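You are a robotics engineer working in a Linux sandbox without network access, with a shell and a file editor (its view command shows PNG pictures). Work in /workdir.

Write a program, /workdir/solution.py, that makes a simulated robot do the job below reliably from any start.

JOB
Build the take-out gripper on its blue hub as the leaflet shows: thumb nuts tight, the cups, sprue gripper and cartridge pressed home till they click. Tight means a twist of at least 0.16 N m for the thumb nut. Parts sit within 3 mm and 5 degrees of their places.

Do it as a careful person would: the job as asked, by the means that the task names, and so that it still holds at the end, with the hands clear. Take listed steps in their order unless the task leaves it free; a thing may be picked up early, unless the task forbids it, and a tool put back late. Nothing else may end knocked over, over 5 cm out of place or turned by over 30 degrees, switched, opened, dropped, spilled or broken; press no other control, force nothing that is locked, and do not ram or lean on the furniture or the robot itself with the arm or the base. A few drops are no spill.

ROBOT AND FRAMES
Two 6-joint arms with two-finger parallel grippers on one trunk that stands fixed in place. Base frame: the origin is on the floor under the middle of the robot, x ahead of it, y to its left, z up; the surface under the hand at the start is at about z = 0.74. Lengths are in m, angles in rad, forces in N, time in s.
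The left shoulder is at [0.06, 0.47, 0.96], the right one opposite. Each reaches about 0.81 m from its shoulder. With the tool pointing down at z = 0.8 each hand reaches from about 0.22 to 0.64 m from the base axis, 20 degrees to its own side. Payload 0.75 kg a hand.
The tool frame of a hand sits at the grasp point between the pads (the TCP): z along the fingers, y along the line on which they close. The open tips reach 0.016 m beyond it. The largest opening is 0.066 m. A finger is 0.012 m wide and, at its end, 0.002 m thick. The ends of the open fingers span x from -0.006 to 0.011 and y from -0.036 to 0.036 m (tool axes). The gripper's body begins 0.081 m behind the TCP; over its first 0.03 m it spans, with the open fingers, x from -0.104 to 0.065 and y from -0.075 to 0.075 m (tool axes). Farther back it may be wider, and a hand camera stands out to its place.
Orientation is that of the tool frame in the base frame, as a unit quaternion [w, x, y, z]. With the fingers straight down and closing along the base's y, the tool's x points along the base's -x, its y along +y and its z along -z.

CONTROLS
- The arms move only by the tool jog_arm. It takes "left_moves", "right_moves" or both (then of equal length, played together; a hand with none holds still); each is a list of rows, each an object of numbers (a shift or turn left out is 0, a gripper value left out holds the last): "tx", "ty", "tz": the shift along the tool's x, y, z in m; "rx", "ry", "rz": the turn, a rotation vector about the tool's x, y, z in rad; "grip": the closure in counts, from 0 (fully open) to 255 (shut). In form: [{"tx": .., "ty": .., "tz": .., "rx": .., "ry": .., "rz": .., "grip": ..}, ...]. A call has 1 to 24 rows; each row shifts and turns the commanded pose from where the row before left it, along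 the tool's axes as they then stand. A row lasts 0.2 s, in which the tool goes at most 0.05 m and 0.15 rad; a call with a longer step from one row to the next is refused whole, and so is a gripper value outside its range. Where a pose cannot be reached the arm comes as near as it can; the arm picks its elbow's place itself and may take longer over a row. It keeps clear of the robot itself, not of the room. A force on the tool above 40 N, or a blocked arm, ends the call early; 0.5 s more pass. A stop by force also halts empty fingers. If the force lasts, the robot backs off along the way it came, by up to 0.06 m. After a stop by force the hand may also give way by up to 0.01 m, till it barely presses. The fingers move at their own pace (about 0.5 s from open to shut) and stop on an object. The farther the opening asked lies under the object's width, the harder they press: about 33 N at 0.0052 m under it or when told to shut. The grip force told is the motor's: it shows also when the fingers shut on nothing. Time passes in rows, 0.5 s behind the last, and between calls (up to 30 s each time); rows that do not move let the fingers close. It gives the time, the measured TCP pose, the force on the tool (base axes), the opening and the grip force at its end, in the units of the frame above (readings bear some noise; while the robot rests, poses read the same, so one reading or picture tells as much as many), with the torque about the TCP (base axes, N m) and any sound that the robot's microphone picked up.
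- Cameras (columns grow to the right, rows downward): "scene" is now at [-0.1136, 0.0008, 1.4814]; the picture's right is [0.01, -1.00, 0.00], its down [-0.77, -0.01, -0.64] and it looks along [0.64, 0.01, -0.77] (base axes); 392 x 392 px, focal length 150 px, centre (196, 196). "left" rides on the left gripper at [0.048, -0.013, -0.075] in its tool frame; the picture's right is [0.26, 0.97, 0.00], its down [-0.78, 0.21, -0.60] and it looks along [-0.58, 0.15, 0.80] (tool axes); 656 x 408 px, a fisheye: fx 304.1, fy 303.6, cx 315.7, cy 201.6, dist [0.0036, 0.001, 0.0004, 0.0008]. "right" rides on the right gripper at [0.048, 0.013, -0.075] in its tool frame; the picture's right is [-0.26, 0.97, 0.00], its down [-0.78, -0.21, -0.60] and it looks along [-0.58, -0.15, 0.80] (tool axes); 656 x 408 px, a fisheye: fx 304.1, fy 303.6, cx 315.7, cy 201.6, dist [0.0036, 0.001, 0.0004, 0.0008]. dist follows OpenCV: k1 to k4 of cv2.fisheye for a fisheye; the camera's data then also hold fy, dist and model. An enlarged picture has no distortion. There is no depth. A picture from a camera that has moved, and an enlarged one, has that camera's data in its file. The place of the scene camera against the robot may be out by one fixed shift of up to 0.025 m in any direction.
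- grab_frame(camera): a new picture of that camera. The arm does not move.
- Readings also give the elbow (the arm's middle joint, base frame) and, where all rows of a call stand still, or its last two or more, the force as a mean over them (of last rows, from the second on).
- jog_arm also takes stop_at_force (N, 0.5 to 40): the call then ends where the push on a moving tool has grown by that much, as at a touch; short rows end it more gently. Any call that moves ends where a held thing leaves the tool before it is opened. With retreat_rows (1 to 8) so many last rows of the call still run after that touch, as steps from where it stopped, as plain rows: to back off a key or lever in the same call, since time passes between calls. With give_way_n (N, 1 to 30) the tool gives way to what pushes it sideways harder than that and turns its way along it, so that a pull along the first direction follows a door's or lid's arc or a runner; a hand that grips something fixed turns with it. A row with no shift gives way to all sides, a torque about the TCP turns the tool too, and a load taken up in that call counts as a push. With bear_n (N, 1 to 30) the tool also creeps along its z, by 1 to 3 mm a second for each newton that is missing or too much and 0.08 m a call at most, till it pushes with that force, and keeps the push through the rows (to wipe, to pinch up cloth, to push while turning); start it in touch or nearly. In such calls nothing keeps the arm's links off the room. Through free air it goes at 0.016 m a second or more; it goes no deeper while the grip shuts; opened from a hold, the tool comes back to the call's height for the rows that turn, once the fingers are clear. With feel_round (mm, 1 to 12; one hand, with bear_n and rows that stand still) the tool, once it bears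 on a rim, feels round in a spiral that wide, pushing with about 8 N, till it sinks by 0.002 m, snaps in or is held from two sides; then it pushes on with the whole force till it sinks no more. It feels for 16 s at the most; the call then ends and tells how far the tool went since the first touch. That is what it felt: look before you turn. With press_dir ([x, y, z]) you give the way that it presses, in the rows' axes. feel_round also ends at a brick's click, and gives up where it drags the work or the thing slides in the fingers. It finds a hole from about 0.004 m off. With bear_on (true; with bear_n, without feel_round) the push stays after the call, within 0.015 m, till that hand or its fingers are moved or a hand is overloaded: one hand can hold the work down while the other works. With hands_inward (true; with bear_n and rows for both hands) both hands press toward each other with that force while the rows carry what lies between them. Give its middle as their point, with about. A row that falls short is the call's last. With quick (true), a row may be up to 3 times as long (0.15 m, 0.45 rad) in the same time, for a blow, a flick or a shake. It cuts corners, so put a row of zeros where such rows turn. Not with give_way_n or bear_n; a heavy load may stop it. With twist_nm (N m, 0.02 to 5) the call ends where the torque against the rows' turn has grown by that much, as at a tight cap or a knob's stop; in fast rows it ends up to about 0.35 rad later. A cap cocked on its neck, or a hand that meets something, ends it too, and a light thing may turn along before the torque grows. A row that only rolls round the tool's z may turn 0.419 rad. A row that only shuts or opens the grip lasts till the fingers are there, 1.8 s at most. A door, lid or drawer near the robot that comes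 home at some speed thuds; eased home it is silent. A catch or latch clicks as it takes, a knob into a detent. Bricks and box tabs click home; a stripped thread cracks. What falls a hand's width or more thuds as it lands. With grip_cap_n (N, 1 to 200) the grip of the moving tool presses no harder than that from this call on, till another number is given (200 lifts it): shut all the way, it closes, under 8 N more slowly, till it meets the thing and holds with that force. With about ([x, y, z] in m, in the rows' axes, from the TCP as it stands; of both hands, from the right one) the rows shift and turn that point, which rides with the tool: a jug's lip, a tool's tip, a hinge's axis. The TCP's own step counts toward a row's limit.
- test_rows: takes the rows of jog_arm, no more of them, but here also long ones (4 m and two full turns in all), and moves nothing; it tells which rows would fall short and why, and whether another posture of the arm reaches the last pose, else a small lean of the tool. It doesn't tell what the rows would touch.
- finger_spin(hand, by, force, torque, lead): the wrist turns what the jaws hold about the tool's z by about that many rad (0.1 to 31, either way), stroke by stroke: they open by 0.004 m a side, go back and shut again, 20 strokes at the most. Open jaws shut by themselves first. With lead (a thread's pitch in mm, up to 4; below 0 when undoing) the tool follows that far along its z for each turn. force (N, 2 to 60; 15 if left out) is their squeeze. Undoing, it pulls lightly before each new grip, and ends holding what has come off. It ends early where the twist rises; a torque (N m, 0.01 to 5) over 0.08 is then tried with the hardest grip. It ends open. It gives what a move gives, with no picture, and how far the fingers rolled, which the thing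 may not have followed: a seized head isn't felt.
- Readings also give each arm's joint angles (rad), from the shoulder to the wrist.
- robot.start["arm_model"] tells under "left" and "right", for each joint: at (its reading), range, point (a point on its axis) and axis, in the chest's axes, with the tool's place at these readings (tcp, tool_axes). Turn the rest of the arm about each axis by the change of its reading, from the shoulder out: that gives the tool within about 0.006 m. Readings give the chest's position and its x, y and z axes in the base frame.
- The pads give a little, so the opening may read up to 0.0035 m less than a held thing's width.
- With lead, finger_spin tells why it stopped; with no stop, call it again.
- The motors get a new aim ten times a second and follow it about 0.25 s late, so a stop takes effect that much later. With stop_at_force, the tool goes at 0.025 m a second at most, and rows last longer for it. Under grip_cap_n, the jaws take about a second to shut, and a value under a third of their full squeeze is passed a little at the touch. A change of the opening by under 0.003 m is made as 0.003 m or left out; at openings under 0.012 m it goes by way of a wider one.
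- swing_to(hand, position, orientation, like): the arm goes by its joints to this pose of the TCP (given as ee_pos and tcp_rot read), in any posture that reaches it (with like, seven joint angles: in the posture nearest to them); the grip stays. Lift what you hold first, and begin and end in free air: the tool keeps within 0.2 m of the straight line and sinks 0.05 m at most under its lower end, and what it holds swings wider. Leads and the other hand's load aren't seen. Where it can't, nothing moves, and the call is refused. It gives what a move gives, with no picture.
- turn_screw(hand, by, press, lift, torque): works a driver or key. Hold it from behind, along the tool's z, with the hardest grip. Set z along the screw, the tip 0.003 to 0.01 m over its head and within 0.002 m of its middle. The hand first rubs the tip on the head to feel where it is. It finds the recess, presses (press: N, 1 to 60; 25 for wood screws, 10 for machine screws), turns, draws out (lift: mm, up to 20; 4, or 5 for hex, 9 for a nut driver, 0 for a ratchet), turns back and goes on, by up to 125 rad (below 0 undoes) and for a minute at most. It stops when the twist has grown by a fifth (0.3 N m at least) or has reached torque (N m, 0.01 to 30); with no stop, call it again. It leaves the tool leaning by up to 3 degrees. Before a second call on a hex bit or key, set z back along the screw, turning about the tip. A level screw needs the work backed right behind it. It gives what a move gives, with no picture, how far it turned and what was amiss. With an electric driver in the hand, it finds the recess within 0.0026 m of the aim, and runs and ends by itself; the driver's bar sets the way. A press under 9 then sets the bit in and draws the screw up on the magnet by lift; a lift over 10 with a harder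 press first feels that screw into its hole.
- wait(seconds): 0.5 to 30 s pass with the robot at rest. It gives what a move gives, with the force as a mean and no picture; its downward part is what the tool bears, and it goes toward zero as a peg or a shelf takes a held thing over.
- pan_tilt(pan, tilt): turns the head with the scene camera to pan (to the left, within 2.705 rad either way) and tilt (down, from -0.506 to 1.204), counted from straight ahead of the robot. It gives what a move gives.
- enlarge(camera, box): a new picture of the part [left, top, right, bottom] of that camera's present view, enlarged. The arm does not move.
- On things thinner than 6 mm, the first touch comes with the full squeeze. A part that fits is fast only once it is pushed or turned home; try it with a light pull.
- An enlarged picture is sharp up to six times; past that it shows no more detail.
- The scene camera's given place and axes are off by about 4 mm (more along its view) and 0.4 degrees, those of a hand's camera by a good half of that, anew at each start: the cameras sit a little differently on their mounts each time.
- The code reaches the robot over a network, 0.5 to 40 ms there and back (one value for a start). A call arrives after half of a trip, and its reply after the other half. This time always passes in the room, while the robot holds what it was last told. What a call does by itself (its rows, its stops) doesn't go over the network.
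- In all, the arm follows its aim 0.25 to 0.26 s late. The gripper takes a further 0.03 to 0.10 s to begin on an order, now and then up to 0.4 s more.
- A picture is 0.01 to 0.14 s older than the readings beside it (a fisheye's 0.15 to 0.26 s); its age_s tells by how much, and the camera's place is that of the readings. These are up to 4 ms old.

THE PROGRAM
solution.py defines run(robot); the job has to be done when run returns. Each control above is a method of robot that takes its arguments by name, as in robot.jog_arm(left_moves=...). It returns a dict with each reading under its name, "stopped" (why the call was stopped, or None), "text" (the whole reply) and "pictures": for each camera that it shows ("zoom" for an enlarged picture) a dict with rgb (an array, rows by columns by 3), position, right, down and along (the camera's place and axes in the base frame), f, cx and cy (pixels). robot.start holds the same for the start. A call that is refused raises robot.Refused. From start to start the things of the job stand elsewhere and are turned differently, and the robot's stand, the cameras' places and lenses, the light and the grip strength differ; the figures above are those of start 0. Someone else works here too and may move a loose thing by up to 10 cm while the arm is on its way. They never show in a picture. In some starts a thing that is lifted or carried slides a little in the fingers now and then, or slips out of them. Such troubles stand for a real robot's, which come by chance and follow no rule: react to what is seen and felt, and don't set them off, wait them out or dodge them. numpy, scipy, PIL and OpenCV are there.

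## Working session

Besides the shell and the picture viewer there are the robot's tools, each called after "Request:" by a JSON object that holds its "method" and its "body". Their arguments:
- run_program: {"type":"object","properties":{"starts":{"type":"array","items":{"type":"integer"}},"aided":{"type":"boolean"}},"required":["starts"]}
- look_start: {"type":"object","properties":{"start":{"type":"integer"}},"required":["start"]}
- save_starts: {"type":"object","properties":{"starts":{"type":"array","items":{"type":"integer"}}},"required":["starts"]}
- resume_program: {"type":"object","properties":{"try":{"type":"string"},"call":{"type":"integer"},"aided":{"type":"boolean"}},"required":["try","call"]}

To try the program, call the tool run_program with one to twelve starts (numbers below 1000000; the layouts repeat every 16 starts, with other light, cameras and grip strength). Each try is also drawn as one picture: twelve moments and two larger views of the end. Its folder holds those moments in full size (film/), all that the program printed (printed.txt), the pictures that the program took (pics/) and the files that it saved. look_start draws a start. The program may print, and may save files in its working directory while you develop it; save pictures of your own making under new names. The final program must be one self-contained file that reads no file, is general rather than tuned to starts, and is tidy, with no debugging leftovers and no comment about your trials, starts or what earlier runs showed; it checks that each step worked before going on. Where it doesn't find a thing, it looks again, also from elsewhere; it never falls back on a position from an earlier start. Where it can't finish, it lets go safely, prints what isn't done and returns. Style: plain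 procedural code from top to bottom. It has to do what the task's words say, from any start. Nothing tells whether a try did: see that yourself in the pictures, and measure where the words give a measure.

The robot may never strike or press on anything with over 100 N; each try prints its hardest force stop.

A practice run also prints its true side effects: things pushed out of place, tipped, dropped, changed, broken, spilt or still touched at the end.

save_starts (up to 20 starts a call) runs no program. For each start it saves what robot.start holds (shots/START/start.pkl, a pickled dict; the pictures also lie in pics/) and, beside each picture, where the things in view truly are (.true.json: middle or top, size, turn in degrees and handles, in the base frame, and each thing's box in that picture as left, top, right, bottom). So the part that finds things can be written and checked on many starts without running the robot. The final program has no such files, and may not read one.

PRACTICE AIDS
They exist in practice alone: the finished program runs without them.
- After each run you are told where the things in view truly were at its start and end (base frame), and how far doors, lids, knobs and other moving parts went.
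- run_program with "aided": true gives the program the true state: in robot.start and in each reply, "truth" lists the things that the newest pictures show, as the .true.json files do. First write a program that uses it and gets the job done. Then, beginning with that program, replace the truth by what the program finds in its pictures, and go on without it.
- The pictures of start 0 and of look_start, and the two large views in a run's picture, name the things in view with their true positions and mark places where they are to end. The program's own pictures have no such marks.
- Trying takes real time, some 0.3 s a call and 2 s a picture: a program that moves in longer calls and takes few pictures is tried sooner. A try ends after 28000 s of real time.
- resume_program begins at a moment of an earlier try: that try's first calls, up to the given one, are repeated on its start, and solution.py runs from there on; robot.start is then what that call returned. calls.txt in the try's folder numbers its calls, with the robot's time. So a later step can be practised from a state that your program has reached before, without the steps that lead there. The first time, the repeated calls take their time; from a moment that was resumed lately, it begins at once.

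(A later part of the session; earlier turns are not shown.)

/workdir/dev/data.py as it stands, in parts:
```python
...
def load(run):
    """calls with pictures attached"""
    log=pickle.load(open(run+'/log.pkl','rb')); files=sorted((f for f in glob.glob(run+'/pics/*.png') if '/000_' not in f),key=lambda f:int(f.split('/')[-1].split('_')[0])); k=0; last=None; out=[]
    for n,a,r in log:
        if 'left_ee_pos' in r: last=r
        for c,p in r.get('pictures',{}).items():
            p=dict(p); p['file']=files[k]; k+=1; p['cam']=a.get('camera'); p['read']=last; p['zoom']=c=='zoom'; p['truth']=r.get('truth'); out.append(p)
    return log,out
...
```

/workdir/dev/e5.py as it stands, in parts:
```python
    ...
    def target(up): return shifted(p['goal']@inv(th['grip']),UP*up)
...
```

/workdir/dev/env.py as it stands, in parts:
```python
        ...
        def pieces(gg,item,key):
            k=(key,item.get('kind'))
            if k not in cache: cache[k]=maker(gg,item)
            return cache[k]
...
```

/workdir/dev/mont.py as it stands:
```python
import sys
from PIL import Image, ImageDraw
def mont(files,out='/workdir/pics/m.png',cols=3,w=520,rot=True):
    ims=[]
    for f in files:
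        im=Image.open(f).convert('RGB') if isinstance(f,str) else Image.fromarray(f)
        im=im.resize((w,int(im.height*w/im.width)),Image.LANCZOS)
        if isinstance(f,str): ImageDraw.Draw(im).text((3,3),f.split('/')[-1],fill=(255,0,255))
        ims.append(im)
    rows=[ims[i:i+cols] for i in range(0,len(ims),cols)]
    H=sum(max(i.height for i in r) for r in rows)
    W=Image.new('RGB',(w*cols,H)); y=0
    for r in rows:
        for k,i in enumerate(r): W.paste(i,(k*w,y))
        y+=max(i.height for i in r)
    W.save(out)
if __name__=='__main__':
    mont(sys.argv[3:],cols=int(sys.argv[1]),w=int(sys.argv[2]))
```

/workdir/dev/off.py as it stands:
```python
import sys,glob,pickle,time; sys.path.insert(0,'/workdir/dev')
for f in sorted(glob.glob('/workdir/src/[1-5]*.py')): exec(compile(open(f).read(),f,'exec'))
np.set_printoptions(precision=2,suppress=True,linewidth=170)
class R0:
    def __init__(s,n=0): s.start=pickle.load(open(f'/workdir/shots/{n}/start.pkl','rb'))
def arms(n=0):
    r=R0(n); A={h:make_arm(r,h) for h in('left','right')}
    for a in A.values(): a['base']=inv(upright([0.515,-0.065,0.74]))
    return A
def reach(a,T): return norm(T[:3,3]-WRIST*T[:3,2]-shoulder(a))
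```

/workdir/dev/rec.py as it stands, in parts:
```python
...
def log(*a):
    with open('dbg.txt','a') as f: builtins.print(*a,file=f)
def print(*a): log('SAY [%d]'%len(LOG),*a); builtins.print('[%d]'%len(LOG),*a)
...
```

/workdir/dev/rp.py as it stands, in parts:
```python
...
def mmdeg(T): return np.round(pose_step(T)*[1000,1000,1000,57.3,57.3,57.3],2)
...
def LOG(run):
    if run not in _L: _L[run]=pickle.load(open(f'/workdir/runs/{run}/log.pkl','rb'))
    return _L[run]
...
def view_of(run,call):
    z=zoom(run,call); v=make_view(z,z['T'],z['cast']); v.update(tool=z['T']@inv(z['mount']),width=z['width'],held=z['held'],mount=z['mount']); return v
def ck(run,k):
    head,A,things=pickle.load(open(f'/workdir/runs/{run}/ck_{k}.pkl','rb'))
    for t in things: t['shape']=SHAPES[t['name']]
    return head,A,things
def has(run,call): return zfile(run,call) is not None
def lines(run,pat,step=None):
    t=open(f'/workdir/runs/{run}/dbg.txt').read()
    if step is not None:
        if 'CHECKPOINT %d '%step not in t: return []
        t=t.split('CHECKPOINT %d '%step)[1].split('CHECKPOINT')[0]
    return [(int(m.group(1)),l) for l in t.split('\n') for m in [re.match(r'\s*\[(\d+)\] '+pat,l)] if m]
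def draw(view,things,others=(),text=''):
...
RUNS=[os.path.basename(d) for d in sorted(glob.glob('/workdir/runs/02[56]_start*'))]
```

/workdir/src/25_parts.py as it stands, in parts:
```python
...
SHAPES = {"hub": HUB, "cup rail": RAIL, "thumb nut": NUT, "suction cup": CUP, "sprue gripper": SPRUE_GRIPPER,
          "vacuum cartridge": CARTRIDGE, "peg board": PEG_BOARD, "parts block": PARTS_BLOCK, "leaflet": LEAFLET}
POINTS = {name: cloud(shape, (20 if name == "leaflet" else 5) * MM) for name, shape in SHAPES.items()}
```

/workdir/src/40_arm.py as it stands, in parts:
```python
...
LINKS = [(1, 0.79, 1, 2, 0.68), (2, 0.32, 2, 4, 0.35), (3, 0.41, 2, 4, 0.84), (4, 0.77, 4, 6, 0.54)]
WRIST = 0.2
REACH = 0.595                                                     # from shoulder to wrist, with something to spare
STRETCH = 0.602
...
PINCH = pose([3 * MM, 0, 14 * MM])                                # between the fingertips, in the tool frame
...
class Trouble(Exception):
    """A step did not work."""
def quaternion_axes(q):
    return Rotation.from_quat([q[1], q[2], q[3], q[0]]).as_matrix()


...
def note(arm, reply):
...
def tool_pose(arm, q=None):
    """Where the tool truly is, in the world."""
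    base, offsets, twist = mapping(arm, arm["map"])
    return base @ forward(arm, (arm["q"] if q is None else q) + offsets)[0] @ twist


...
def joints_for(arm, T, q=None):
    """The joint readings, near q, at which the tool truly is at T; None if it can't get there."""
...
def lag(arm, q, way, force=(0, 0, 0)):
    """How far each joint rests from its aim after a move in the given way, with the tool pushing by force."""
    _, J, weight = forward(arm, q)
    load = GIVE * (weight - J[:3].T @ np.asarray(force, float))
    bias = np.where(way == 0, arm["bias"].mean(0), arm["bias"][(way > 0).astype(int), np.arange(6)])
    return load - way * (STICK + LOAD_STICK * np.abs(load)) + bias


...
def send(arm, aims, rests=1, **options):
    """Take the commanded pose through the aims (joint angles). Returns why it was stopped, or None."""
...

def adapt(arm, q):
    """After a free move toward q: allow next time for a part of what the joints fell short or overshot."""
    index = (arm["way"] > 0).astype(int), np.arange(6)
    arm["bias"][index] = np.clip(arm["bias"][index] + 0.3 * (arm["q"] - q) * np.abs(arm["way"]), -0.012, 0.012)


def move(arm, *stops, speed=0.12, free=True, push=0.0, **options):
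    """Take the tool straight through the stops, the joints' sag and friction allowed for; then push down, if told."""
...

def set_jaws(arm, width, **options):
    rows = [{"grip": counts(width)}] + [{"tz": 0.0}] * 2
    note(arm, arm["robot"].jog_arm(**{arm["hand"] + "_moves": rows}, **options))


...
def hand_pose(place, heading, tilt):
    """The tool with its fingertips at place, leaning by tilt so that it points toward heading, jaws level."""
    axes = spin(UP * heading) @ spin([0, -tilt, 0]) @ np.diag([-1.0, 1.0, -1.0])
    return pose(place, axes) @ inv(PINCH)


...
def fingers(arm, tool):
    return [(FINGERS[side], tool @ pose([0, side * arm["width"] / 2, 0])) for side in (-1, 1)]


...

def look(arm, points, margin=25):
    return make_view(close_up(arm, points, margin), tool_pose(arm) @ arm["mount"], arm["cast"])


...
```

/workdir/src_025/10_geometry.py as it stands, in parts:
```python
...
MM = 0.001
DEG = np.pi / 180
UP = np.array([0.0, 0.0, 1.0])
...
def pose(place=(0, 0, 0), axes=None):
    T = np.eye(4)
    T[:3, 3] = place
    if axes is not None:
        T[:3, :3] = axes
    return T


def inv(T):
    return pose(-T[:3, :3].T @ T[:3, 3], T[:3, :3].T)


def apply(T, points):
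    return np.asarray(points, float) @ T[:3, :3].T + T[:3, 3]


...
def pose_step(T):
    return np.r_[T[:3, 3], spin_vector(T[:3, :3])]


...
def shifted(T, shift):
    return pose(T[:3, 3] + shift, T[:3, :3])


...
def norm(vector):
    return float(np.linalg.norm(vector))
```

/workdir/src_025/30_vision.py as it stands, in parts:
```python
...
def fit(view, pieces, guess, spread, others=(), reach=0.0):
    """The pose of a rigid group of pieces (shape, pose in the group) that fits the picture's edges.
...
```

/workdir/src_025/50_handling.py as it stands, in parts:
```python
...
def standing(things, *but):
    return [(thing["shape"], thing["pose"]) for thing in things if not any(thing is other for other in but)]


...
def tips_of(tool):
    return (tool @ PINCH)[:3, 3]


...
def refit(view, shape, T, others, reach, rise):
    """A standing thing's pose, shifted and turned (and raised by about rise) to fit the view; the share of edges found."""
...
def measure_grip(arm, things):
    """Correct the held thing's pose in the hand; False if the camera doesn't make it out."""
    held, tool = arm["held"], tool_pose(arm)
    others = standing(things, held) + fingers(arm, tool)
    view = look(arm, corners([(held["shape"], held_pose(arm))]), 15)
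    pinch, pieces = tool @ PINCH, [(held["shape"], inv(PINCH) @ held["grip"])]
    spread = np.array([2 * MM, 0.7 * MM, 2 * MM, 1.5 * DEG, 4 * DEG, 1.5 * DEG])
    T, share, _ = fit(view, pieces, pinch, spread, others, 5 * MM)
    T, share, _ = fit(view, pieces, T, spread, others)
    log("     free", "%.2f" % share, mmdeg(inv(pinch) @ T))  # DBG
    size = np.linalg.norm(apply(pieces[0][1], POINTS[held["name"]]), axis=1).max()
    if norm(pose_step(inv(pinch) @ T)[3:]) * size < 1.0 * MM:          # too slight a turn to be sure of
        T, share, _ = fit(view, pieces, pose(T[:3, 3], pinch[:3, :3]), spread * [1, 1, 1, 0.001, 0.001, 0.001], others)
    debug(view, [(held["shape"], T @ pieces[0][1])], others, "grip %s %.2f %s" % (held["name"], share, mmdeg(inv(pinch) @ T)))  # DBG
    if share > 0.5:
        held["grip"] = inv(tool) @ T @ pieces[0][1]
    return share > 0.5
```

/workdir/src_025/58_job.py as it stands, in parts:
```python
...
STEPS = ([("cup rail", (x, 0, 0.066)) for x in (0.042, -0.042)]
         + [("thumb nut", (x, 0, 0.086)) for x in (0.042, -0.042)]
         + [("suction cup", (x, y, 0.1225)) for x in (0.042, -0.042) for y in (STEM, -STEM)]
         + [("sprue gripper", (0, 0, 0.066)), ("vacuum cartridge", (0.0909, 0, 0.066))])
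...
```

View /workdir/pics/m.png

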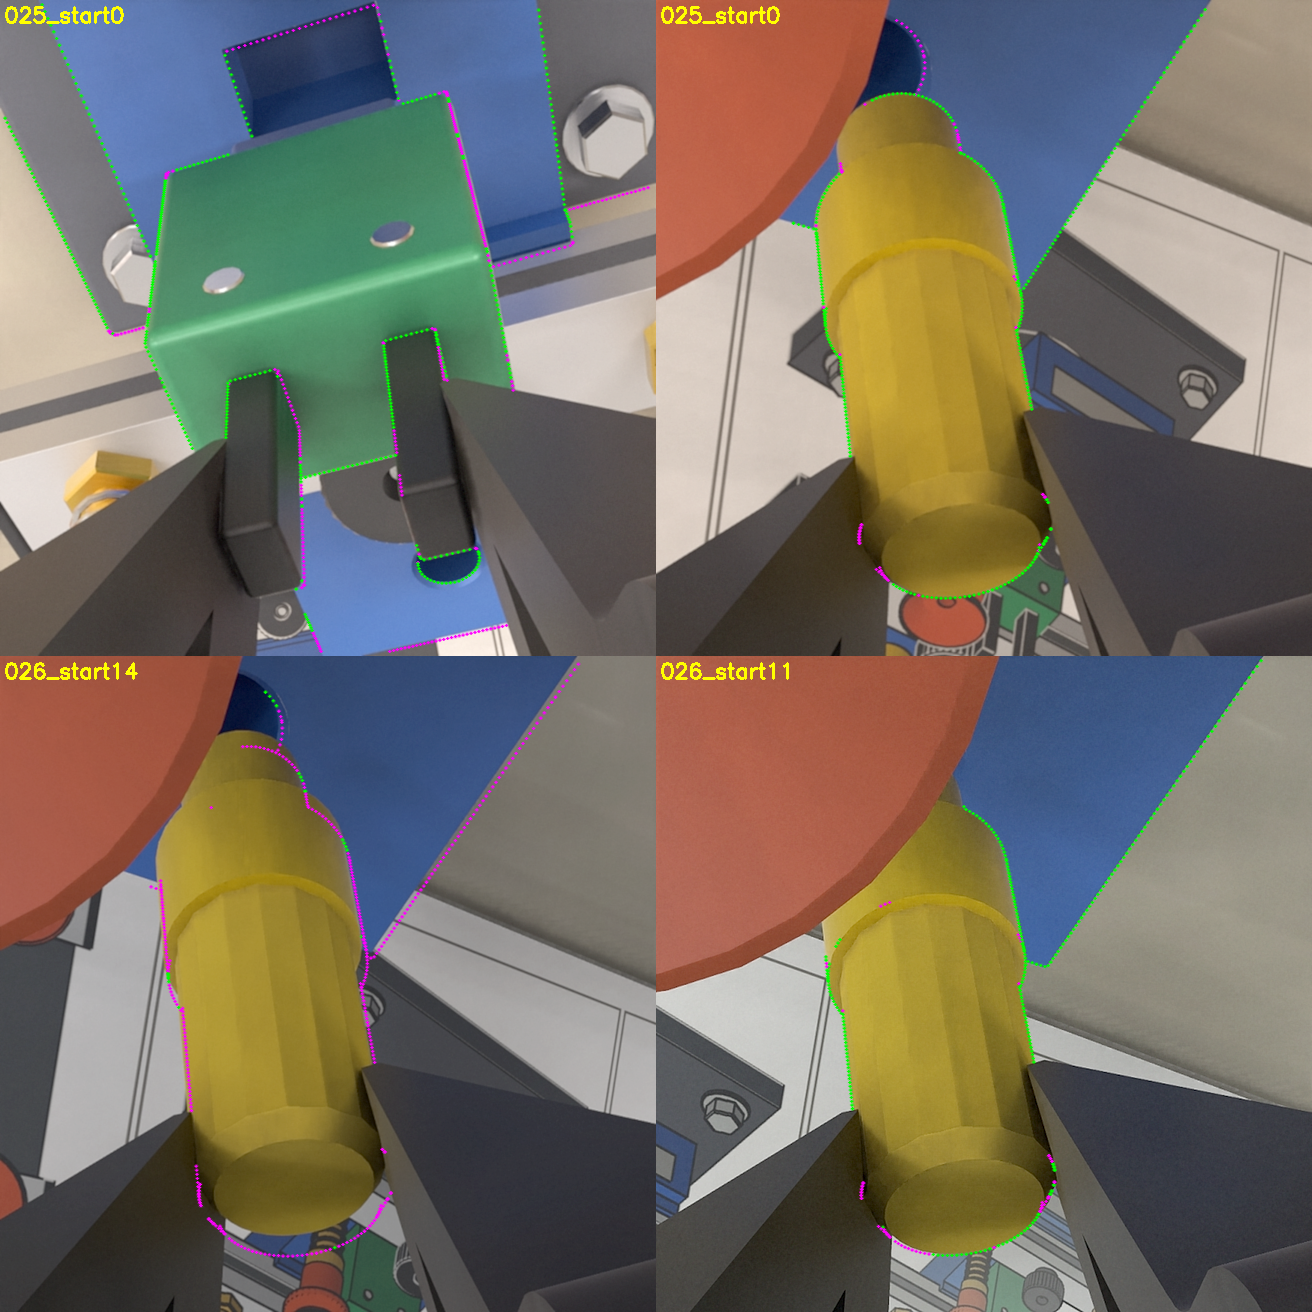

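```bash
cd /workdir && cat > dev/t36.py <<'E'
import re,glob,sys
import numpy as np
np.set_printoptions(precision=2,suppress=True,linewidth=170)
def nums(s): return [float(v) for v in re.findall(r'-?\d+\.\d*',s)]
for step in range(10):
  ins=[];seat=[];pr=[];n=[]
  for d in sorted(glob.glob('runs/02[56]_start*')):
    t=open(d+'/dbg.txt').read()
    if 'CHECKPOINT %d'%step not in t: continue
    t=t.split('CHECKPOINT %d'%step)[1].split('CHECKPOINT')[0].split('SAY')[0]
    tries=t.split('  tried')[1:]
    if not tries: continue
    L=tries[-1].split('\n'); v=nums(L[0]); last=[nums(l) for l in L if 'pushed' in l]
    ins.append(last[-1][:2] if last else v[3:5]); n.append(len(tries))
    pr+=[nums(l)[:3] for l in t.split('\n') if 'press 12' in l or '  rail' in l][:1]
    seat+=[nums(l.split('[')[-1])[:3] for l in t.split('\n') if ' seat ' in l and float(re.findall(r'\d\.\d\d',l)[0])>0.6][:1]
  f=lambda a:(np.median(a,0),1.5*np.median(np.abs(a-np.median(a,0)),0)) if len(a) else ''
  print(step,n,'entered',*f(ins),'pressing',*f(pr),'seen',*f(seat))
E
python3 dev/t36.py
```

```text
0 [1, 1, 1, 1, 1, 1, 1, 1, 1, 1, 1, 1, 1, 1] entered [-0.42 -0.21] [0.34 0.15] pressing [ 0.04  0.81 -0.46] [0.23 0.4  0.23] seen [-0.05  0.47 -0.17] [0.23 0.56 0.45]
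1 [1, 1, 1, 1, 1, 1, 1, 1, 1, 1, 1, 1, 1, 1, 1] entered [-0.32 -0.2 ] [0.48 0.24] pressing [-0.1   0.57 -0.81] [0.42 0.43 0.27] seen [-0.01  0.47 -0.37] [0.2  0.66 0.39]
2 [1, 1, 1, 1, 1, 1, 1, 1, 1, 1, 2, 2, 2, 1] entered [-0.24 -0.08] [0.32 0.4 ] pressing seen [-0.3   0.25  0.23] [0.19 0.37 0.49]
3 [1, 1, 1, 1, 1, 1, 1, 1, 1, 1, 1, 1, 1, 1, 1] entered [-0.15 -0.1 ] [0.21 0.27] pressing seen [-0.17 -0.28  0.1 ] [0.19 0.35 0.48]
4 [1, 1, 1, 1, 1, 1, 1, 1, 1, 1, 1, 1, 5, 1, 1] entered [0.1  0.19] [0.77 0.45] pressing [ 0.37 -0.17  0.74] [0.38 0.39 0.13] seen [-0.09 -0.39 -0.12] [0.45 0.61 0.34]
5 [1, 1, 1, 1, 1, 2, 1, 1, 1, 1, 1, 1, 1, 2, 1] entered [0.   0.14] [0.51 0.33] pressing [0.35 0.01 0.36] [0.26 0.49 0.16] seen [ 0.1   0.31 -0.62] [0.6  0.63 0.34]
6 [1, 1, 1, 2, 1, 1, 1, 1, 2, 1, 1, 1, 1] entered [ 0.11 -0.19] [0.58 0.35] pressing [ 0.32 -0.06  0.55] [0.27 0.54 0.27] seen [ 0.15  0.02 -0.33] [0.39 0.61 0.51]
7 [1, 2, 1, 2, 1, 1, 1, 1, 1, 1, 1, 2, 1] entered [0.35 0.16] [0.36 0.6 ] pressing [0.28 0.25 0.34] [0.21 0.75 0.2 ] seen [ 0.52  0.59 -0.41] [0.39 0.33 0.33]
8 [20, 5, 1, 6, 8, 1, 1, 14, 4, 4, 1, 1, 10] entered [ 0.19 -0.59] [0.71 0.34] pressing [ 0.2  -0.48  0.94] [0.3  0.31 0.3 ] seen [0.62 0.05 0.28] [0.33 0.24 0.48]
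9 [4, 2, 10, 2, 18, 24, 1, 24, 1, 1, 1, 1, 2] entered [ 0.04 -0.8 ] [1.25 0.44] pressing [ 0.58 -0.8   1.17] [0.26 0.42 0.37] seen [ 0.69 -0.68  0.71] [0.37 1.15 0.85]
```

```bash
cd /workdir && cat > dev/t37.py <<'E'
import re,glob,sys
def nums(s): return [float(v) for v in re.findall(r'-?\d+\.\d*',s)]
for d in sorted(glob.glob(sys.argv[1])):
  for step in (2,3):
    t=open(d+'/dbg.txt').read()
    if 'CHECKPOINT %d'%step not in t: continue
    t=t.split('CHECKPOINT %d'%step)[1].split('CHECKPOINT')[0]
    out=[];st=False;free=[]
    for l in t.split('\n'):
        if l.startswith('strokes'): out.append('[%.0f %.0f..%.0f]'%tuple(nums(l)))
        elif 'stopped' in l: st=True
        elif l.startswith('  stroke'):
            v=nums(l)
            if st or v[9]>0.25 or int(l.split()[1]):
                if free: out.append('%dfree(max%.2f)'%(len(free),max(free))); free=[]
                out.append('%s%.0f:%.2f'%('S' if st else 't',v[3],v[9]))
            else: free.append(v[9])
            st=False
        elif ' seat ' in l: out.append('z%.1f'%nums(l.split('[')[-1])[2])
        elif 'SAY' in l: out.append('SAY')
    print(d[9:].ljust(8),step,' '.join(out))
E
python3 dev/t37.py 'runs/02[56]_start*'
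```

```text
start0   2 [18 75..5] 30free(max0.10) S18:0.05 S59:0.02 S56:0.07 z-0.1 z0.5
start0   3 [0 135..45] 23free(max0.11) S47:-0.03 S132:-0.02 S131:0.03 z-2.6 z0.9
start1   2 [18 65..10] 39free(max0.21) S51:0.02 S48:0.01 t10:0.37 z0.2 z3.0 SAY [18 65..10] S46:-0.02 S42:0.04 S42:0.02 z0.5 z0.1
start1   3 [0 135..45] 24free(max0.12) S53:0.01 S132:0.01 S107:0.08 z-0.1 z1.0
start2   2 [18 65..10] 38free(max0.11) t11:0.30 S48:0.05 S41:0.09 z0.3 z1.0
start2   3 [0 135..45] 24free(max0.14) S102:-0.01 S130:0.01 S129:0.01 z0.6 z0.7
start3   2 [18 65..10] 24free(max0.10) S39:-0.07 S42:-0.01 t10:0.05 12free(max0.09) S10:0.03 S48:0.06 S47:0.06 z0.3 z0.2
start3   3 [0 135..45] 23free(max0.09) S47:0.02 S133:0.01 S133:0.03 z-0.3 z0.5
start10  2 [18 70..10] 35free(max0.14) t10:0.27 S60:-0.01 S57:0.01 z-0.1 z3.0 SAY [18 70..10] S40:-0.06 S54:0.01 S53:0.00 z-0.2 z1.7
start10  3 [0 135..45] 24free(max0.19) S128:-0.05 S125:0.02 S123:0.05 z0.3 z1.9
start11  2 [18 70..10] 30free(max0.11) S43:0.07 t10:0.07 4free(max0.07) S33:0.00 S61:0.02 S60:0.06 z0.5 z0.2
start11  3 [0 135..45] 24free(max0.11) S118:-0.03 S113:-0.02 S113:0.07 z0.3 z0.7
start13  2 [18 70..10] 35free(max0.11) S20:0.04 S44:0.03 S42:0.06 z0.6 z-0.1
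start13  3 [0 135..45] 24free(max0.11) S119:-0.03 S116:0.00 S114:0.04 z0.2 z0.8
start14  2 [18 75..5] 2free(max0.07) S37:-0.02 t5:0.04 27free(max0.23) S60:0.00 S58:0.00 S55:0.03 z-0.0 z0.0
start14  3 [0 135..45] 23free(max0.09) S46:0.06 S131:0.05 S131:0.03 z-0.5 z0.4
start15  2 [16 70..10] 35free(max0.10) S18:0.00 S68:0.02 S68:0.05 z-0.8 z2.5 SAY [16 70..10] S68:-0.02 S69:0.01 S68:-0.02 z-0.1 z0.6
start15  3 [0 135..45] 24free(max0.10) S118:0.00 S114:0.05 S113:0.03 z0.5 z1.3
start4   2 [16 70..10] 23free(max0.11) S37:0.02 t10:0.07 11free(max0.10) S40:0.01 S64:-0.03 S62:0.02 z-0.3 z0.3
start4   3 [0 135..45] 24free(max0.17) S114:0.00 S133:0.01 S133:0.00 z0.9 z0.8
start5   2 SAY [18 65..10] 38free(max0.10) S11:-0.01 t10:0.24 S63:0.00 t10:0.15 S63:0.10 S64:0.11 S63:0.08 z1.8 z0.4
start5   3 [0 135..45] 24free(max0.09) S105:-0.04 S132:-0.01 S131:0.00 z0.4 z0.7
start6   2 [16 60..15] 47free(max0.13) S20:0.17 S57:0.08 t16:0.31 z0.0 z0.7
start6   3 [0 135..45] 24free(max0.10) S116:0.01 S114:0.03 S112:0.02 z0.0 z1.0
start7   2 [30 25..-15] 55free(max0.25) S10:-0.06 S8:-0.13 S7:-0.06 z1.0 z1.4
start7   3 [0 135..45] 24free(max0.09) S115:-0.02 S113:0.01 S110:-0.04 z-0.1 z0.4
start8   2 [28 25..-10] 62free(max0.11) S5:0.20 S4:0.15 S3:0.18 z0.9 z0.4
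start8   3 [2 135..45] 23free(max0.09) S46:0.04 S132:0.01 SAY [2 135..45] S131:-0.03 S97:0.06 S127:0.09 z1.0 z0.5
start9   2 [28 25..-10] 63free(max0.16) S12:0.04 S11:-0.03 S9:0.12 z0.8 z1.3
start9   3 [2 135..45] 23free(max0.11) S46:-0.10 S133:-0.02 S130:0.08 z-1.0 z-0.5
```

```bash
cd /workdir && cat > dev/t38.py <<'E'
exec(open('/workdir/dev/rp.py').read())
for step,(name,place) in enumerate(STEPS):
  H=[]
  for run in RUNS:
    S=lines(run,'seat ',step)
    if not S or not has(run,S[0][0]): continue
    call=S[1][0] if name=='thumb nut' and len(S)>1 else S[0][0]
    head,A,things=ck(run,step); v=view_of(run,call); arm={'width':v['width']}
    seat=pose(place); shape=SHAPES[name]
    others=standing([t for t in things if t['fitted']])+fingers(arm,v['tool'])
    T,share=refit(v,shape,seat,others,6*MM,3*MM)
    if share<0.5: H.append([np.nan]*4); continue
    mid=POINTS[name].mean(0); eye=v['T'][:3,3]; sight=apply(T,mid)-eye; to=apply(seat,mid)-eye
    off=sight*(to[:2]@sight[:2])/(sight[:2]@sight[:2])-to
    H.append([(T-seat)[2,3]*1000,off[2]*1000,norm(off[:2])*1000,np.degrees(np.arccos(-sight[2]/norm(sight)))])
  H=np.array(H); print(step,name,'free',np.round(H[:,0],1),'\n   los',np.round(H[:,1],1),'aside max %.1f ang %.0f'%(np.nanmax(H[:,2]),np.nanmean(H[:,3])))
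E
python3 dev/t38.py
```

```text
0 cup rail free [ 1.3 -0.   0.2 -0.   0.4 -0.4 -0.1 -0.1 -0.5 -0.9 -0.2 -0.3  0.1 -0.8 -0.4] 
   los [-0.1  0.3 -0.3  0.8 -0.6  0.1  0.7  0.2  0.2 -0.1  0.2  0.   0.4 -0.9  0.1] aside max 0.5 ang 48
1 cup rail free [-0.6 -0.6 -0.6 -0.7  0.2 -0.2  0.7 -0.1 -0.2 -0.2 -0.4  1.1 -0.4 -0.8 -0.3] 
   los [-1.2  0.6  0.3 -1.3  0.3  1.8  2.8 -0.8 -0.5  2.3  1.6  3.2  1.2 -0.2  1.6] aside max 0.5 ang 23
2 thumb nut free [ 0.5  3.   1.   0.2  3.   0.2 -0.1  0.2  2.5  0.3  0.4  0.7  1.4  0.3  1.3] 
   los [ 0.5  3.2  0.6  0.4  3.3  0.3 -0.9 -0.1  3.8  0.4  0.6  0.4 -0.1 -0.3 -0.4] aside max 0.4 ang 38
3 thumb nut free [ 0.9  0.9  0.9  0.6  2.   1.   0.5  0.6  1.3  0.9  0.7  1.   0.3  0.5 -0.4] 
   los [ 0.6  0.5  0.6  1.3  1.1  0.9  0.5  1.2  1.3  0.8  0.7  0.7  0.6  0.1 -0.1] aside max 0.7 ang 22
4 suction cup free [-0.3 -0.4  0.1 -0.1 -0.5 -0.1  0.4  0.5  0.3  0.7 -0.1 -0.2 -0.5 -0.4 -0. ] 
   los [-1.1 -0.3  0.1 -0.2 -1.1 -0.2  0.3 -0.4  0.8  0.8 -0.1 -0.  -0.4 -0.8  0. ] aside max 1.6 ang 45
5 suction cup free [ 2.5 -0.7 -0.3 -0.6 -1.2 -0.5 -0.6 -0.6 -1.7 -1.4  0.6 -0.7 -0.2 -0.9 -0.6] 
   los [ 2.7 -0.4 -0.  -1.3 -1.  -1.3 -1.1 -0.  -0.7 -2.1  0.2 -1.2  1.7  1.2  1. ] aside max 1.0 ang 33
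6 suction cup free [-0.2 -0.8  1.8 -0.8  0.3 -0.4 -1.  -0.1 -0.3  0.   1.4 -0.4 -1.1 -0.5 -0.5] 
   los [-0.4 -0.3  1.8 -2.   0.7  0.6 -0.7 -0.9 -0.4  1.9  2.2 -0.2  0.8  0.3 -0.4] aside max 0.9 ang 32
7 suction cup free [ 0.7 -0.7 -0.4 -0.4 -0.3  0.3 -0.7 -0.4 -0.2 -0.4 -0.6 -0.9 -0.8] 
   los [ 2.   0.2  1.4 -0.2  0.2  2.3  1.2 -0.9  0.1  1.3  0.9 -0.1  0.7] aside max 0.9 ang 24
8 sprue gripper free [ 0.8  0.5  0.3 -0.3  0.2  1.   0.3  0.8  0.5  1.9  1.8  0.2  0.3] 
   los [-0.3  0.7 -0.4 -0.6 -0.2  1.5 -0.7  0.2  0.6  2.9  1.7  0.2  0.3] aside max 0.7 ang 26
9 vacuum cartridge free [ 0.6  1.1 -0.2 -0.4  0.6  0.5 -0.2  nan  nan  nan] 
   los [1.6 2.  1.9 3.1 1.6 1.8 1.3 nan nan nan] aside max 0.8 ang 40
```

```bash
cd /workdir && cat > dev/t39.py <<'E'
exec(open('/workdir/dev/rp.py').read())
ims=[]
for step,(name,place) in enumerate(STEPS):
  H=[]
  for run in RUNS:
    S=lines(run,'seat ',step)
    if not S or not has(run,S[0][0]): continue
    call=S[1][0] if name=='thumb nut' and len(S)>1 else S[0][0]
    head,A,things=ck(run,step); v=view_of(run,call); arm={'width':v['width']}
    seat=pose(place); shape=SHAPES[name]
    others=standing([t for t in things if t['fitted']])+fingers(arm,v['tool'])
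    T,share=refit(v,shape,seat,others,6*MM,3*MM)
    if abs((T-seat)[2,3])>2.2*MM: ims.append(draw(v,[(shape,T)],others,'%s %.2f'%(run,share)))
    low=shifted(seat,UP*-4*MM)
    T2,share2=refit(v,shape,seat,others,0,1*MM); T3,share3=refit(v,shape,low,others,0,1*MM)
    H.append([share,(T2-seat)[2,3]*1000,share2,(T3-low)[2,3]*1000,share3])
  H=np.array(H); print(step,name,'share',np.round(H[:,0],2),'\n near',np.round(H[:,1],1),np.round(H[:,2],2),'\n  4mm',np.round(H[:,3],1),np.round(H[:,4],2))
mont(ims,cols=4,w=400)
E
python3 dev/t39.py | grep -A2 -E "^[2359] "
```

```text
2 thumb nut share [0.77 0.8  0.76 0.85 0.77 0.82 0.83 0.75 0.81 0.82 0.79 0.8  0.78 0.84 0.79] 
 near [ 0.5  3.   1.   0.2  3.   0.2 -0.1  0.2  2.5  0.3  0.4  0.7  1.4  0.3  1.3] [0.77 0.8  0.76 0.85 0.77 0.83 0.82 0.75 0.81 0.82 0.79 0.8  0.78 0.84 0.79] 
  4mm [4.4 8.1 4.9 4.2 2.9 4.1 3.8 4.  5.1 4.2 4.4 4.6 2.4 4.4 5.3] [0.77 0.72 0.75 0.84 0.19 0.82 0.82 0.76 0.19 0.83 0.81 0.81 0.21 0.83 0.79]
3 thumb nut share [0.76 0.76 0.78 0.78 0.74 0.82 0.75 0.8  0.78 0.81 0.77 0.73 0.8  0.82 0.82] 
 near [ 0.9  0.9  0.9  0.6  1.9  1.   0.5  0.6  1.3  0.8  0.7  1.   0.3  0.4 -0.3] [0.76 0.77 0.78 0.79 0.74 0.82 0.75 0.82 0.78 0.81 0.78 0.74 0.8  0.81 0.83] 
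  4mm [4.9 4.9 4.8 4.5 5.8 5.  4.5 4.5 5.2 4.8 4.6 4.9 4.3 4.4 3.6] [0.76 0.77 0.77 0.79 0.76 0.82 0.75 0.81 0.77 0.81 0.77 0.74 0.81 0.84 0.83]
--
5 suction cup share [0.97 0.98 0.98 0.98 0.97 0.97 0.93 0.94 0.94 0.98 0.96 0.97 0.97 0.95 0.95] 
 near [ 2.5 -0.7 -0.3 -0.6 -1.2 -0.5 -0.6 -0.6 -1.7 -1.4  0.6 -0.7 -0.2 -0.9 -0.6] [0.97 0.98 0.98 0.98 0.97 0.97 0.93 0.94 0.94 0.98 0.96 0.97 0.97 0.95 0.95] 
  4mm [6.5 3.3 3.7 3.4 2.8 3.5 3.4 3.4 2.3 2.6 4.6 3.3 3.8 3.1 3.3] [0.97 0.98 0.98 0.98 0.97 0.97 0.93 0.94 0.94 0.98 0.96 0.97 0.97 0.95 0.94]
--
9 vacuum cartridge share [0.92 0.94 0.94 0.94 0.95 0.86 0.95 0.   0.   0.  ] 
 near [ 0.6  1.1 -0.2 -0.2  0.6  0.5 -0.3  0.   0.   0. ] [0.92 0.94 0.94 0.94 0.95 0.86 0.95 0.   0.   0.  ] 
  4mm [4.5 5.1 3.4 0.  4.6 4.5 3.7 0.  0.  0. ] [0.92 0.94 0.94 0.   0.95 0.84 0.95 0.   0.   0.  ]
```

View /workdir/pics/m.png

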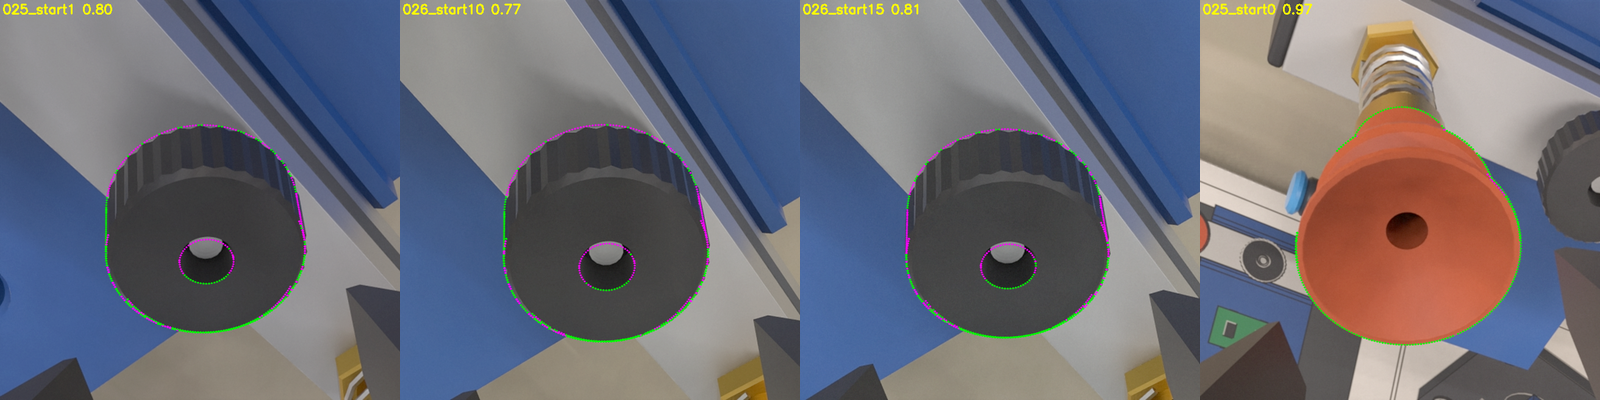

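```bash
cd /workdir && cat > dev/t40.py <<'E'
exec(open('/workdir/dev/rp.py').read())
for run in ('025_start1','026_start10','026_start15','025_start2','026_start4'):
    S=lines(run,'seat ',2); call=S[1][0]; L=LOG(run)
    print(run,call,list(L[call-1][2].keys())[:30] if run=='025_start1' else '')
    for n,k,r in L[call-3:call+1]:
        print('   ',n,r.get('clock'),r.get('right_ee_pos'),len(k.get('right_moves',[])),r['pictures'].get('zoom',{}).get('age_s'),r['pictures'].get('zoom',{}).get('position'),r['pictures'].get('right',{}).get('position'))
E
python3 dev/t40.py
```

```text
025_start1 366 ['stopped', 'text', '5.14 times; it has an f, cx and cy of its own', 'truth', 'pictures']
    enlarge None None 0 0.21 [ 0.52 -0.12  0.91] None
    jog_arm 604.5 [0.557, -0.0693, 0.8785] 4 None None None
    enlarge None None 0 0.211 [ 0.52 -0.13  0.93] None
    jog_arm 610.2 [0.3602, -0.3129, 0.9825] 24 None None None
026_start10 358 
    enlarge None None 0 0.23 [ 0.52 -0.12  0.91] None
    jog_arm 582.9 [0.556, -0.0635, 0.8795] 4 None None None
    enlarge None None 0 0.257 [ 0.52 -0.12  0.94] None
    jog_arm 588.6 [0.3471, -0.3096, 0.9858] 24 None None None
026_start15 338 
    enlarge None None 0 0.206 [ 0.52 -0.12  0.91] None
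    jog_arm 543.2 [0.556, -0.0631, 0.8809] 4 None None None
    enlarge None None 0 0.215 [ 0.52 -0.13  0.94] None
    jog_arm 549.0 [0.3562, -0.3134, 0.9905] 24 None None None
025_start2 353 
    enlarge None None 0 0.201 [ 0.52 -0.12  0.91] None
    jog_arm 611.8 [0.5574, -0.0672, 0.8794] 4 None None None
    enlarge None None 0 0.213 [ 0.52 -0.12  0.94] None
    jog_arm 617.5 [0.3598, -0.3211, 0.9882] 24 None None None
026_start4 406 
    enlarge None None 0 0.217 [ 0.52 -0.12  0.91] None
    jog_arm 699.8 [0.5552, -0.0629, 0.885] 3 None None None
    enlarge None None 0 0.22 [ 0.52 -0.12  0.94] None
    jog_arm 705.5 [0.3616, -0.3163, 0.9918] 24 None None None
```

```bash
cd /workdir && cat > dev/t40.py <<'E'
exec(open('/workdir/dev/rp.py').read())
np.set_printoptions(precision=1,suppress=True,linewidth=170)
A=arms()['right']
for run in RUNS:
    S=lines(run,'seat ',2)
    if len(S)<2: continue
    call=S[1][0]; L=LOG(run); r=L[call-2][2]; z=L[call-1][2]['pictures']['zoom']
    T=pose(r['right_ee_pos'],quaternion_axes(r['right_tcp_rot']))
    cam=(T@A['mount'])[:3,3]
    print(run,S[1][1].split('[')[-1][:18],(np.array(z['position'])-cam)*1000,r['right_joint angles'],L[call-2][2]['clock']-L[call-4][2]['clock'])
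E
python3 dev/t40.py
```

```text
025_start0 -0.15  0.08  0.48  [ 0.9 -0.2  0.2] [0.639, 0.998, 0.0, 0.585, 0.173, 1.271, -0.695] 1.6000000000000227
025_start1  0.16  0.05  3.04  [-0.3 -0.3 -0.1] [0.623, 0.991, 0.0, 0.602, 0.187, 1.276, -0.508] 1.5
025_start2 -0.2  -0.13  0.96  [ 0.  -1.2  0.1] [0.641, 0.99, 0.0, 0.599, 0.136, 1.269, -0.536] 1.5
025_start3 0.15 0.04 0.2  0.  [ 0.3 -1.4 -0.1] [0.621, 0.993, 0.0, 0.6, 0.188, 1.279, -0.534] 1.5
026_start10  0.14  0.12  3.04  [ 0.7 -0.2 -0.1] [0.637, 1.026, 0.0, 0.529, 0.166, 1.318, -0.674] 1.5
026_start11  0.1   0.04  0.19  [ 1.1 -1.   0. ] [0.607, 0.97, 0.0, 0.646, 0.236, 1.246, -0.646] 1.5
026_start13 -0.56 -0.38 -0.08  [ 0.3 -1.5 -0.1] [0.627, 0.997, 0.0, 0.593, 0.178, 1.276, -0.632] 1.6000000000000227
026_start14 -0.25 -0.02  0.01  [-0.2 -0.6 -0.2] [0.653, 1.002, 0.0, 0.586, 0.138, 1.255, -0.634] 1.6000000000000227
026_start15  0.49  0.78  2.55  [ 0.6 -1.2  0. ] [0.634, 1.002, 0.0, 0.576, 0.182, 1.281, -0.649] 1.6000000000000227
026_start4 -0.09  0.05  0.32  [ 0.3 -1.7 -0.3] [0.634, 0.984, 0.0, 0.597, 0.187, 1.271, -0.571] 1.3999999999999773
026_start5  0.    0.22  0.42  [-0.6 -1.   0.2] [0.623, 0.997, 0.0, 0.583, 0.185, 1.283, -0.517] 1.5
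026_start6 -0.02 -0.26  0.68  [ 0.6 -1.2  0.2] [0.656, 1.0, 0.0, 0.567, 0.096, 1.29, -0.403] 1.6000000000000227
026_start7 -1.62 -0.2   1.38  [-0.  -1.6 -0. ] [0.759, 0.792, 0.0, 1.063, -0.281, 0.796, 0.421] 1.5
026_start8 -0.61 -0.42  0.36  [-0.4 -0.   0.1] [0.709, 0.822, 0.0, 0.967, -0.15, 0.913, 0.375] 1.3000000000000682
026_start9 -0.23 -1.83  1.33  [-0.8 -0.2 -0.1] [0.71, 0.827, 0.0, 0.972, -0.143, 0.922, 0.367] 1.5
```

```bash
cd /workdir && cat > dev/t41.py <<'E'
exec(open('/workdir/dev/rp.py').read())
for step,name in ((0,'cup'),(2,'thumb'),(4,'suction'),(8,'sprue'),(9,'vacuum')):
 for which in (0,1):
  D=[];S=[];TIP=[]
  for run in RUNS:
    G=lines(run,'grip '+name,step)
    if len(G)<2: continue
    if step<4: G=G[-2:]
    head,A,things=ck(run,step); call,l=G[which]
    if not has(run,call): continue
    v=view_of(run,call); arm={'width':v['width']}; nm,T0=v['held']
    others=standing([t for t in things if t['fitted']])+fingers(arm,v['tool'])
    pinch=v['tool']@PINCH; pieces=[(SHAPES[nm],inv(pinch)@T0)]
    spread = np.array([2 * MM, 0.7 * MM, 2 * MM, 1.5 * DEG, 4 * DEG, 1.5 * DEG])
    T, share, _ = fit(v, pieces, pinch, spread, others, 5 * MM)
    T, share, _ = fit(v, pieces, T, spread, others)
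    tip=[0,0,-0.0115 if step>7 else 0]
    TIP.append((apply(T@pieces[0][1],tip)-apply(T0,tip))@pinch[:3,:3]*1000)
    D.append(mmdeg(inv(pinch)@T)); S.append(share)
  f=lambda a:(np.median(a,0),1.5*np.median(np.abs(a-np.median(a,0)),0))
  print(name,which,len(D),'share %.2f'%np.median(S),*f(np.array(D)),'tip',*f(np.array(TIP)))
E
python3 dev/t41.py
```

```text
cup 0 15 share 0.73 [-0.36  0.02 -0.15  0.06 -0.12  0.1 ] [0.38 0.06 0.27 0.15 0.2  0.29] tip [-0.42  0.03 -0.15] [0.33 0.07 0.3 ]
cup 1 15 share 0.72 [-0.01 -0.17 -0.05  0.11 -0.03 -0.04] [0.08 0.18 0.14 0.15 0.17 0.15] tip [-0.02 -0.2  -0.04] [0.14 0.19 0.13]
thumb 0 15 share 0.93 [-0.22 -0.19  0.37 -0.38 -1.73  0.12] [0.5  0.07 0.81 0.33 0.68 0.09] tip [-0.55 -0.1   0.46] [0.5  0.06 0.84]
thumb 1 15 share 0.97 [-0.18 -0.06  0.32  0.16 -0.66 -0.05] [0.16 0.04 0.32 0.3  0.55 0.09] tip [-0.26 -0.08  0.35] [0.29 0.08 0.34]
suction 0 15 share 0.93 [-0.28  0.05 -0.31 -0.14 -0.33  0.09] [0.55 0.17 0.54 0.31 0.17 0.18] tip [-0.41  0.14 -0.33] [0.7  0.25 0.54]
suction 1 15 share 0.92 [ 0.06 -0.03  0.01 -0.21 -0.28  0.07] [0.04 0.03 0.12 0.41 0.21 0.16] tip [-0.02 -0.01  0.04] [0.02 0.14 0.13]
sprue 0 13 share 0.92 [ 0.56  0.06 -0.56 -0.04 -0.23  0.09] [0.11 0.03 0.22 0.61 0.17 0.12] tip [ 0.29  0.15 -0.45] [0.51 0.51 0.21]
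sprue 1 13 share 0.87 [ 0.38  0.1  -0.57 -0.03 -0.4   0.4 ] [0.16 0.14 0.32 0.38 0.21 0.53] tip [ 0.02  0.22 -0.5 ] [0.2  0.19 0.34]
vacuum 0 13 share 0.94 [-0.17 -0.01  0.33  0.32  0.03 -0.16] [0.33 0.01 0.11 0.15 0.09 0.12] tip [-0.17 -0.27  0.32] [0.4  0.18 0.13]
vacuum 1 13 share 0.88 [ 0.14  0.12 -0.09  0.3  -0.23 -0.15] [0.22 0.11 0.32 0.27 0.39 0.14] tip [-0.04 -0.15  0.04] [0.18 0.12 0.29]
```

```bash
cd /workdir && python3 - <<'E'
def sub(p,a,b):
    s=open(p).read(); assert s.count(a)==1,(p,a,s.count(a)); open(p,'w').write(s.replace(a,b))
def between(p,a,b,new):
    s=open(p).read(); i=s.index(a); j=s.index(b,i); open(p,'w').write(s[:i]+new+s[j:])
p='src/40_arm.py'
sub(p,'''def adapt(arm, q):
    """After a free move toward q: allow next time for a part of what the joints fell short or overshot."""
    index = (arm["way"] > 0).astype(int), np.arange(6)
    arm["bias"][index] = np.clip(arm["bias"][index] + 0.3 * (arm["q"] - q) * np.abs(arm["way"]), -0.012, 0.012)
''','''def adapt(arm, q, share=0.3):
    """After a free move toward q: allow next time for a share of what the joints fell short or overshot."""
    index = (arm["way"] > 0).astype(int), np.arange(6)
    arm["bias"][index] = np.clip(arm["bias"][index] + share * (arm["q"] - q) * np.abs(arm["way"]), -0.012, 0.012)
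''')
sub(p,'''def set_jaws(''','''def turns_to(arm, point, target):
    """The turns of the shoulder's two joints and of the wrist's nod that bring a point of the tool to the target."""
    here, joints = apply(tool_pose(arm), point), np.eye(6)[[0, 1, 4]]
    J = np.array([apply(tool_pose(arm, arm["q"] + 1e-3 * joint), point) - here for joint in joints]).T / 1e-3
    return np.linalg.solve(J, target - here) @ joints


def steer(arm, point, target, within):
    """Swing the shoulder and nod the wrist till the point would come down on the target if the upper arm sank.

    A joint that is aimed at the middle of its friction stays where it is, so only these two move."""
    for _ in range(10):
        turns = turns_to(arm, point, target)
        log("       steer", turns[[0, 4]] * LEVERS[[0, 4]] * 1000, arm["bias"][:, [0, 4]].T.ravel() * 1000)  # DBG
        turns[np.abs(turns) * LEVERS < within] = 0
        if not turns.any():
            break
        before, q, arm["way"] = arm["q"], arm["q"] + turns, np.sign(turns)
        send(arm, [q - lag(arm, q, arm["way"])] * 3 + [q - lag(arm, q, np.zeros(6))], rests=0)
        stuck = np.abs(arm["q"] - before) < 0.3 * np.abs(turns)
        adapt(arm, q + stuck * arm["way"] * 5e-4, 0.7)


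def sink(arm, point, target, beyond):
    """Lower the upper arm alone, aiming so far beyond the target; each millimetre is about a newton of push."""
    turns = turns_to(arm, point, target - UP * beyond) * [0, 1, 0, 0, 0, 0]
    q = arm["q"] + turns
    if send(arm, [q - lag(arm, q, np.array([0, 1, 0, 0, 0, 0]), -UP * 2.5)], rests=2):
        raise Trouble("the %s hand was stopped while it sank" % arm["hand"])


def set_jaws(''')
sub(p,'''WRIST = 0.2
''','''LEVERS = np.array([0.62, 0, 0, 0, 0.23, 0])                       # m; of the joints that steer the tool sideways
WRIST = 0.2
''')
sub(p,'''def look(arm, points, margin=25):
''','''def look(arm, points, margin=25):
    note(arm, arm["robot"].wait(seconds=0.5))                     # pictures are older than the readings
''')
p='src/50_handling.py'
between(p,'    size = np.linalg.norm(apply(pieces[0][1]','        T, share, _ = fit(view, pieces, pose(T[:3, 3]','''    if held["name"] in ("thumb nut", "suction cup") and norm(pose_step(inv(pinch) @ T)[3:]) < 3 * DEG:     # too small to show it
''')
E
sed -n '/^def measure_grip/,$p' src/50_handling.py | head -20; python3 - <<'E'
exec(open('/workdir/dev/off.py').read())
a=arms()['right']; T=hand_pose([0.09,0,0.11],40*DEG,27*DEG); a['q']=joints_for(a,T); print(a['q'], turns_to(a,[0,0,0.014],tips_of(T)-UP*0.005)*1000)
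import pickle
L=pickle.load(open('/workdir/runs/025_start0/log.pkl','rb')); print([ (n,k) for n,k,r in L if n=='wait'][:2])
E
grep -n "wait" dev/e*.py | head -3
```

```text
def measure_grip(arm, things):
    """Correct the held thing's pose in the hand; False if the camera doesn't make it out."""
    held, tool = arm["held"], tool_pose(arm)
    others = standing(things, held) + fingers(arm, tool)
    view = look(arm, corners([(held["shape"], held_pose(arm))]), 15)
    pinch, pieces = tool @ PINCH, [(held["shape"], inv(PINCH) @ held["grip"])]
    spread = np.array([2 * MM, 0.7 * MM, 2 * MM, 1.5 * DEG, 4 * DEG, 1.5 * DEG])
    T, share, _ = fit(view, pieces, pinch, spread, others, 5 * MM)
    T, share, _ = fit(view, pieces, T, spread, others)
    log("     free", "%.2f" % share, mmdeg(inv(pinch) @ T))  # DBG
    if held["name"] in ("thumb nut", "suction cup") and norm(pose_step(inv(pinch) @ T)[3:]) < 3 * DEG:     # too small to show it
        T, share, _ = fit(view, pieces, pose(T[:3, 3], pinch[:3, :3]), spread * [1, 1, 1, 0.001, 0.001, 0.001], others)
    debug(view, [(held["shape"], T @ pieces[0][1])], others, "grip %s %.2f %s" % (held["name"], share, mmdeg(inv(pinch) @ T)))  # DBG
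    if share > 0.5:
        held["grip"] = inv(tool) @ T @ pieces[0][1]
    return share > 0.5
[ 0.63  1.02  0.64  0.04  1.02 -0.08] [-0.32  8.    0.    0.    9.43  0.  ]
[]
dev/e10.py:15:            n+=1; travel(a,T,things); robot.wait(seconds=0.5); note(a,LOG[-1][2])
dev/e2.py:14:    for k in range(2): note(a,robot.wait(seconds=2)); show('wait')
```

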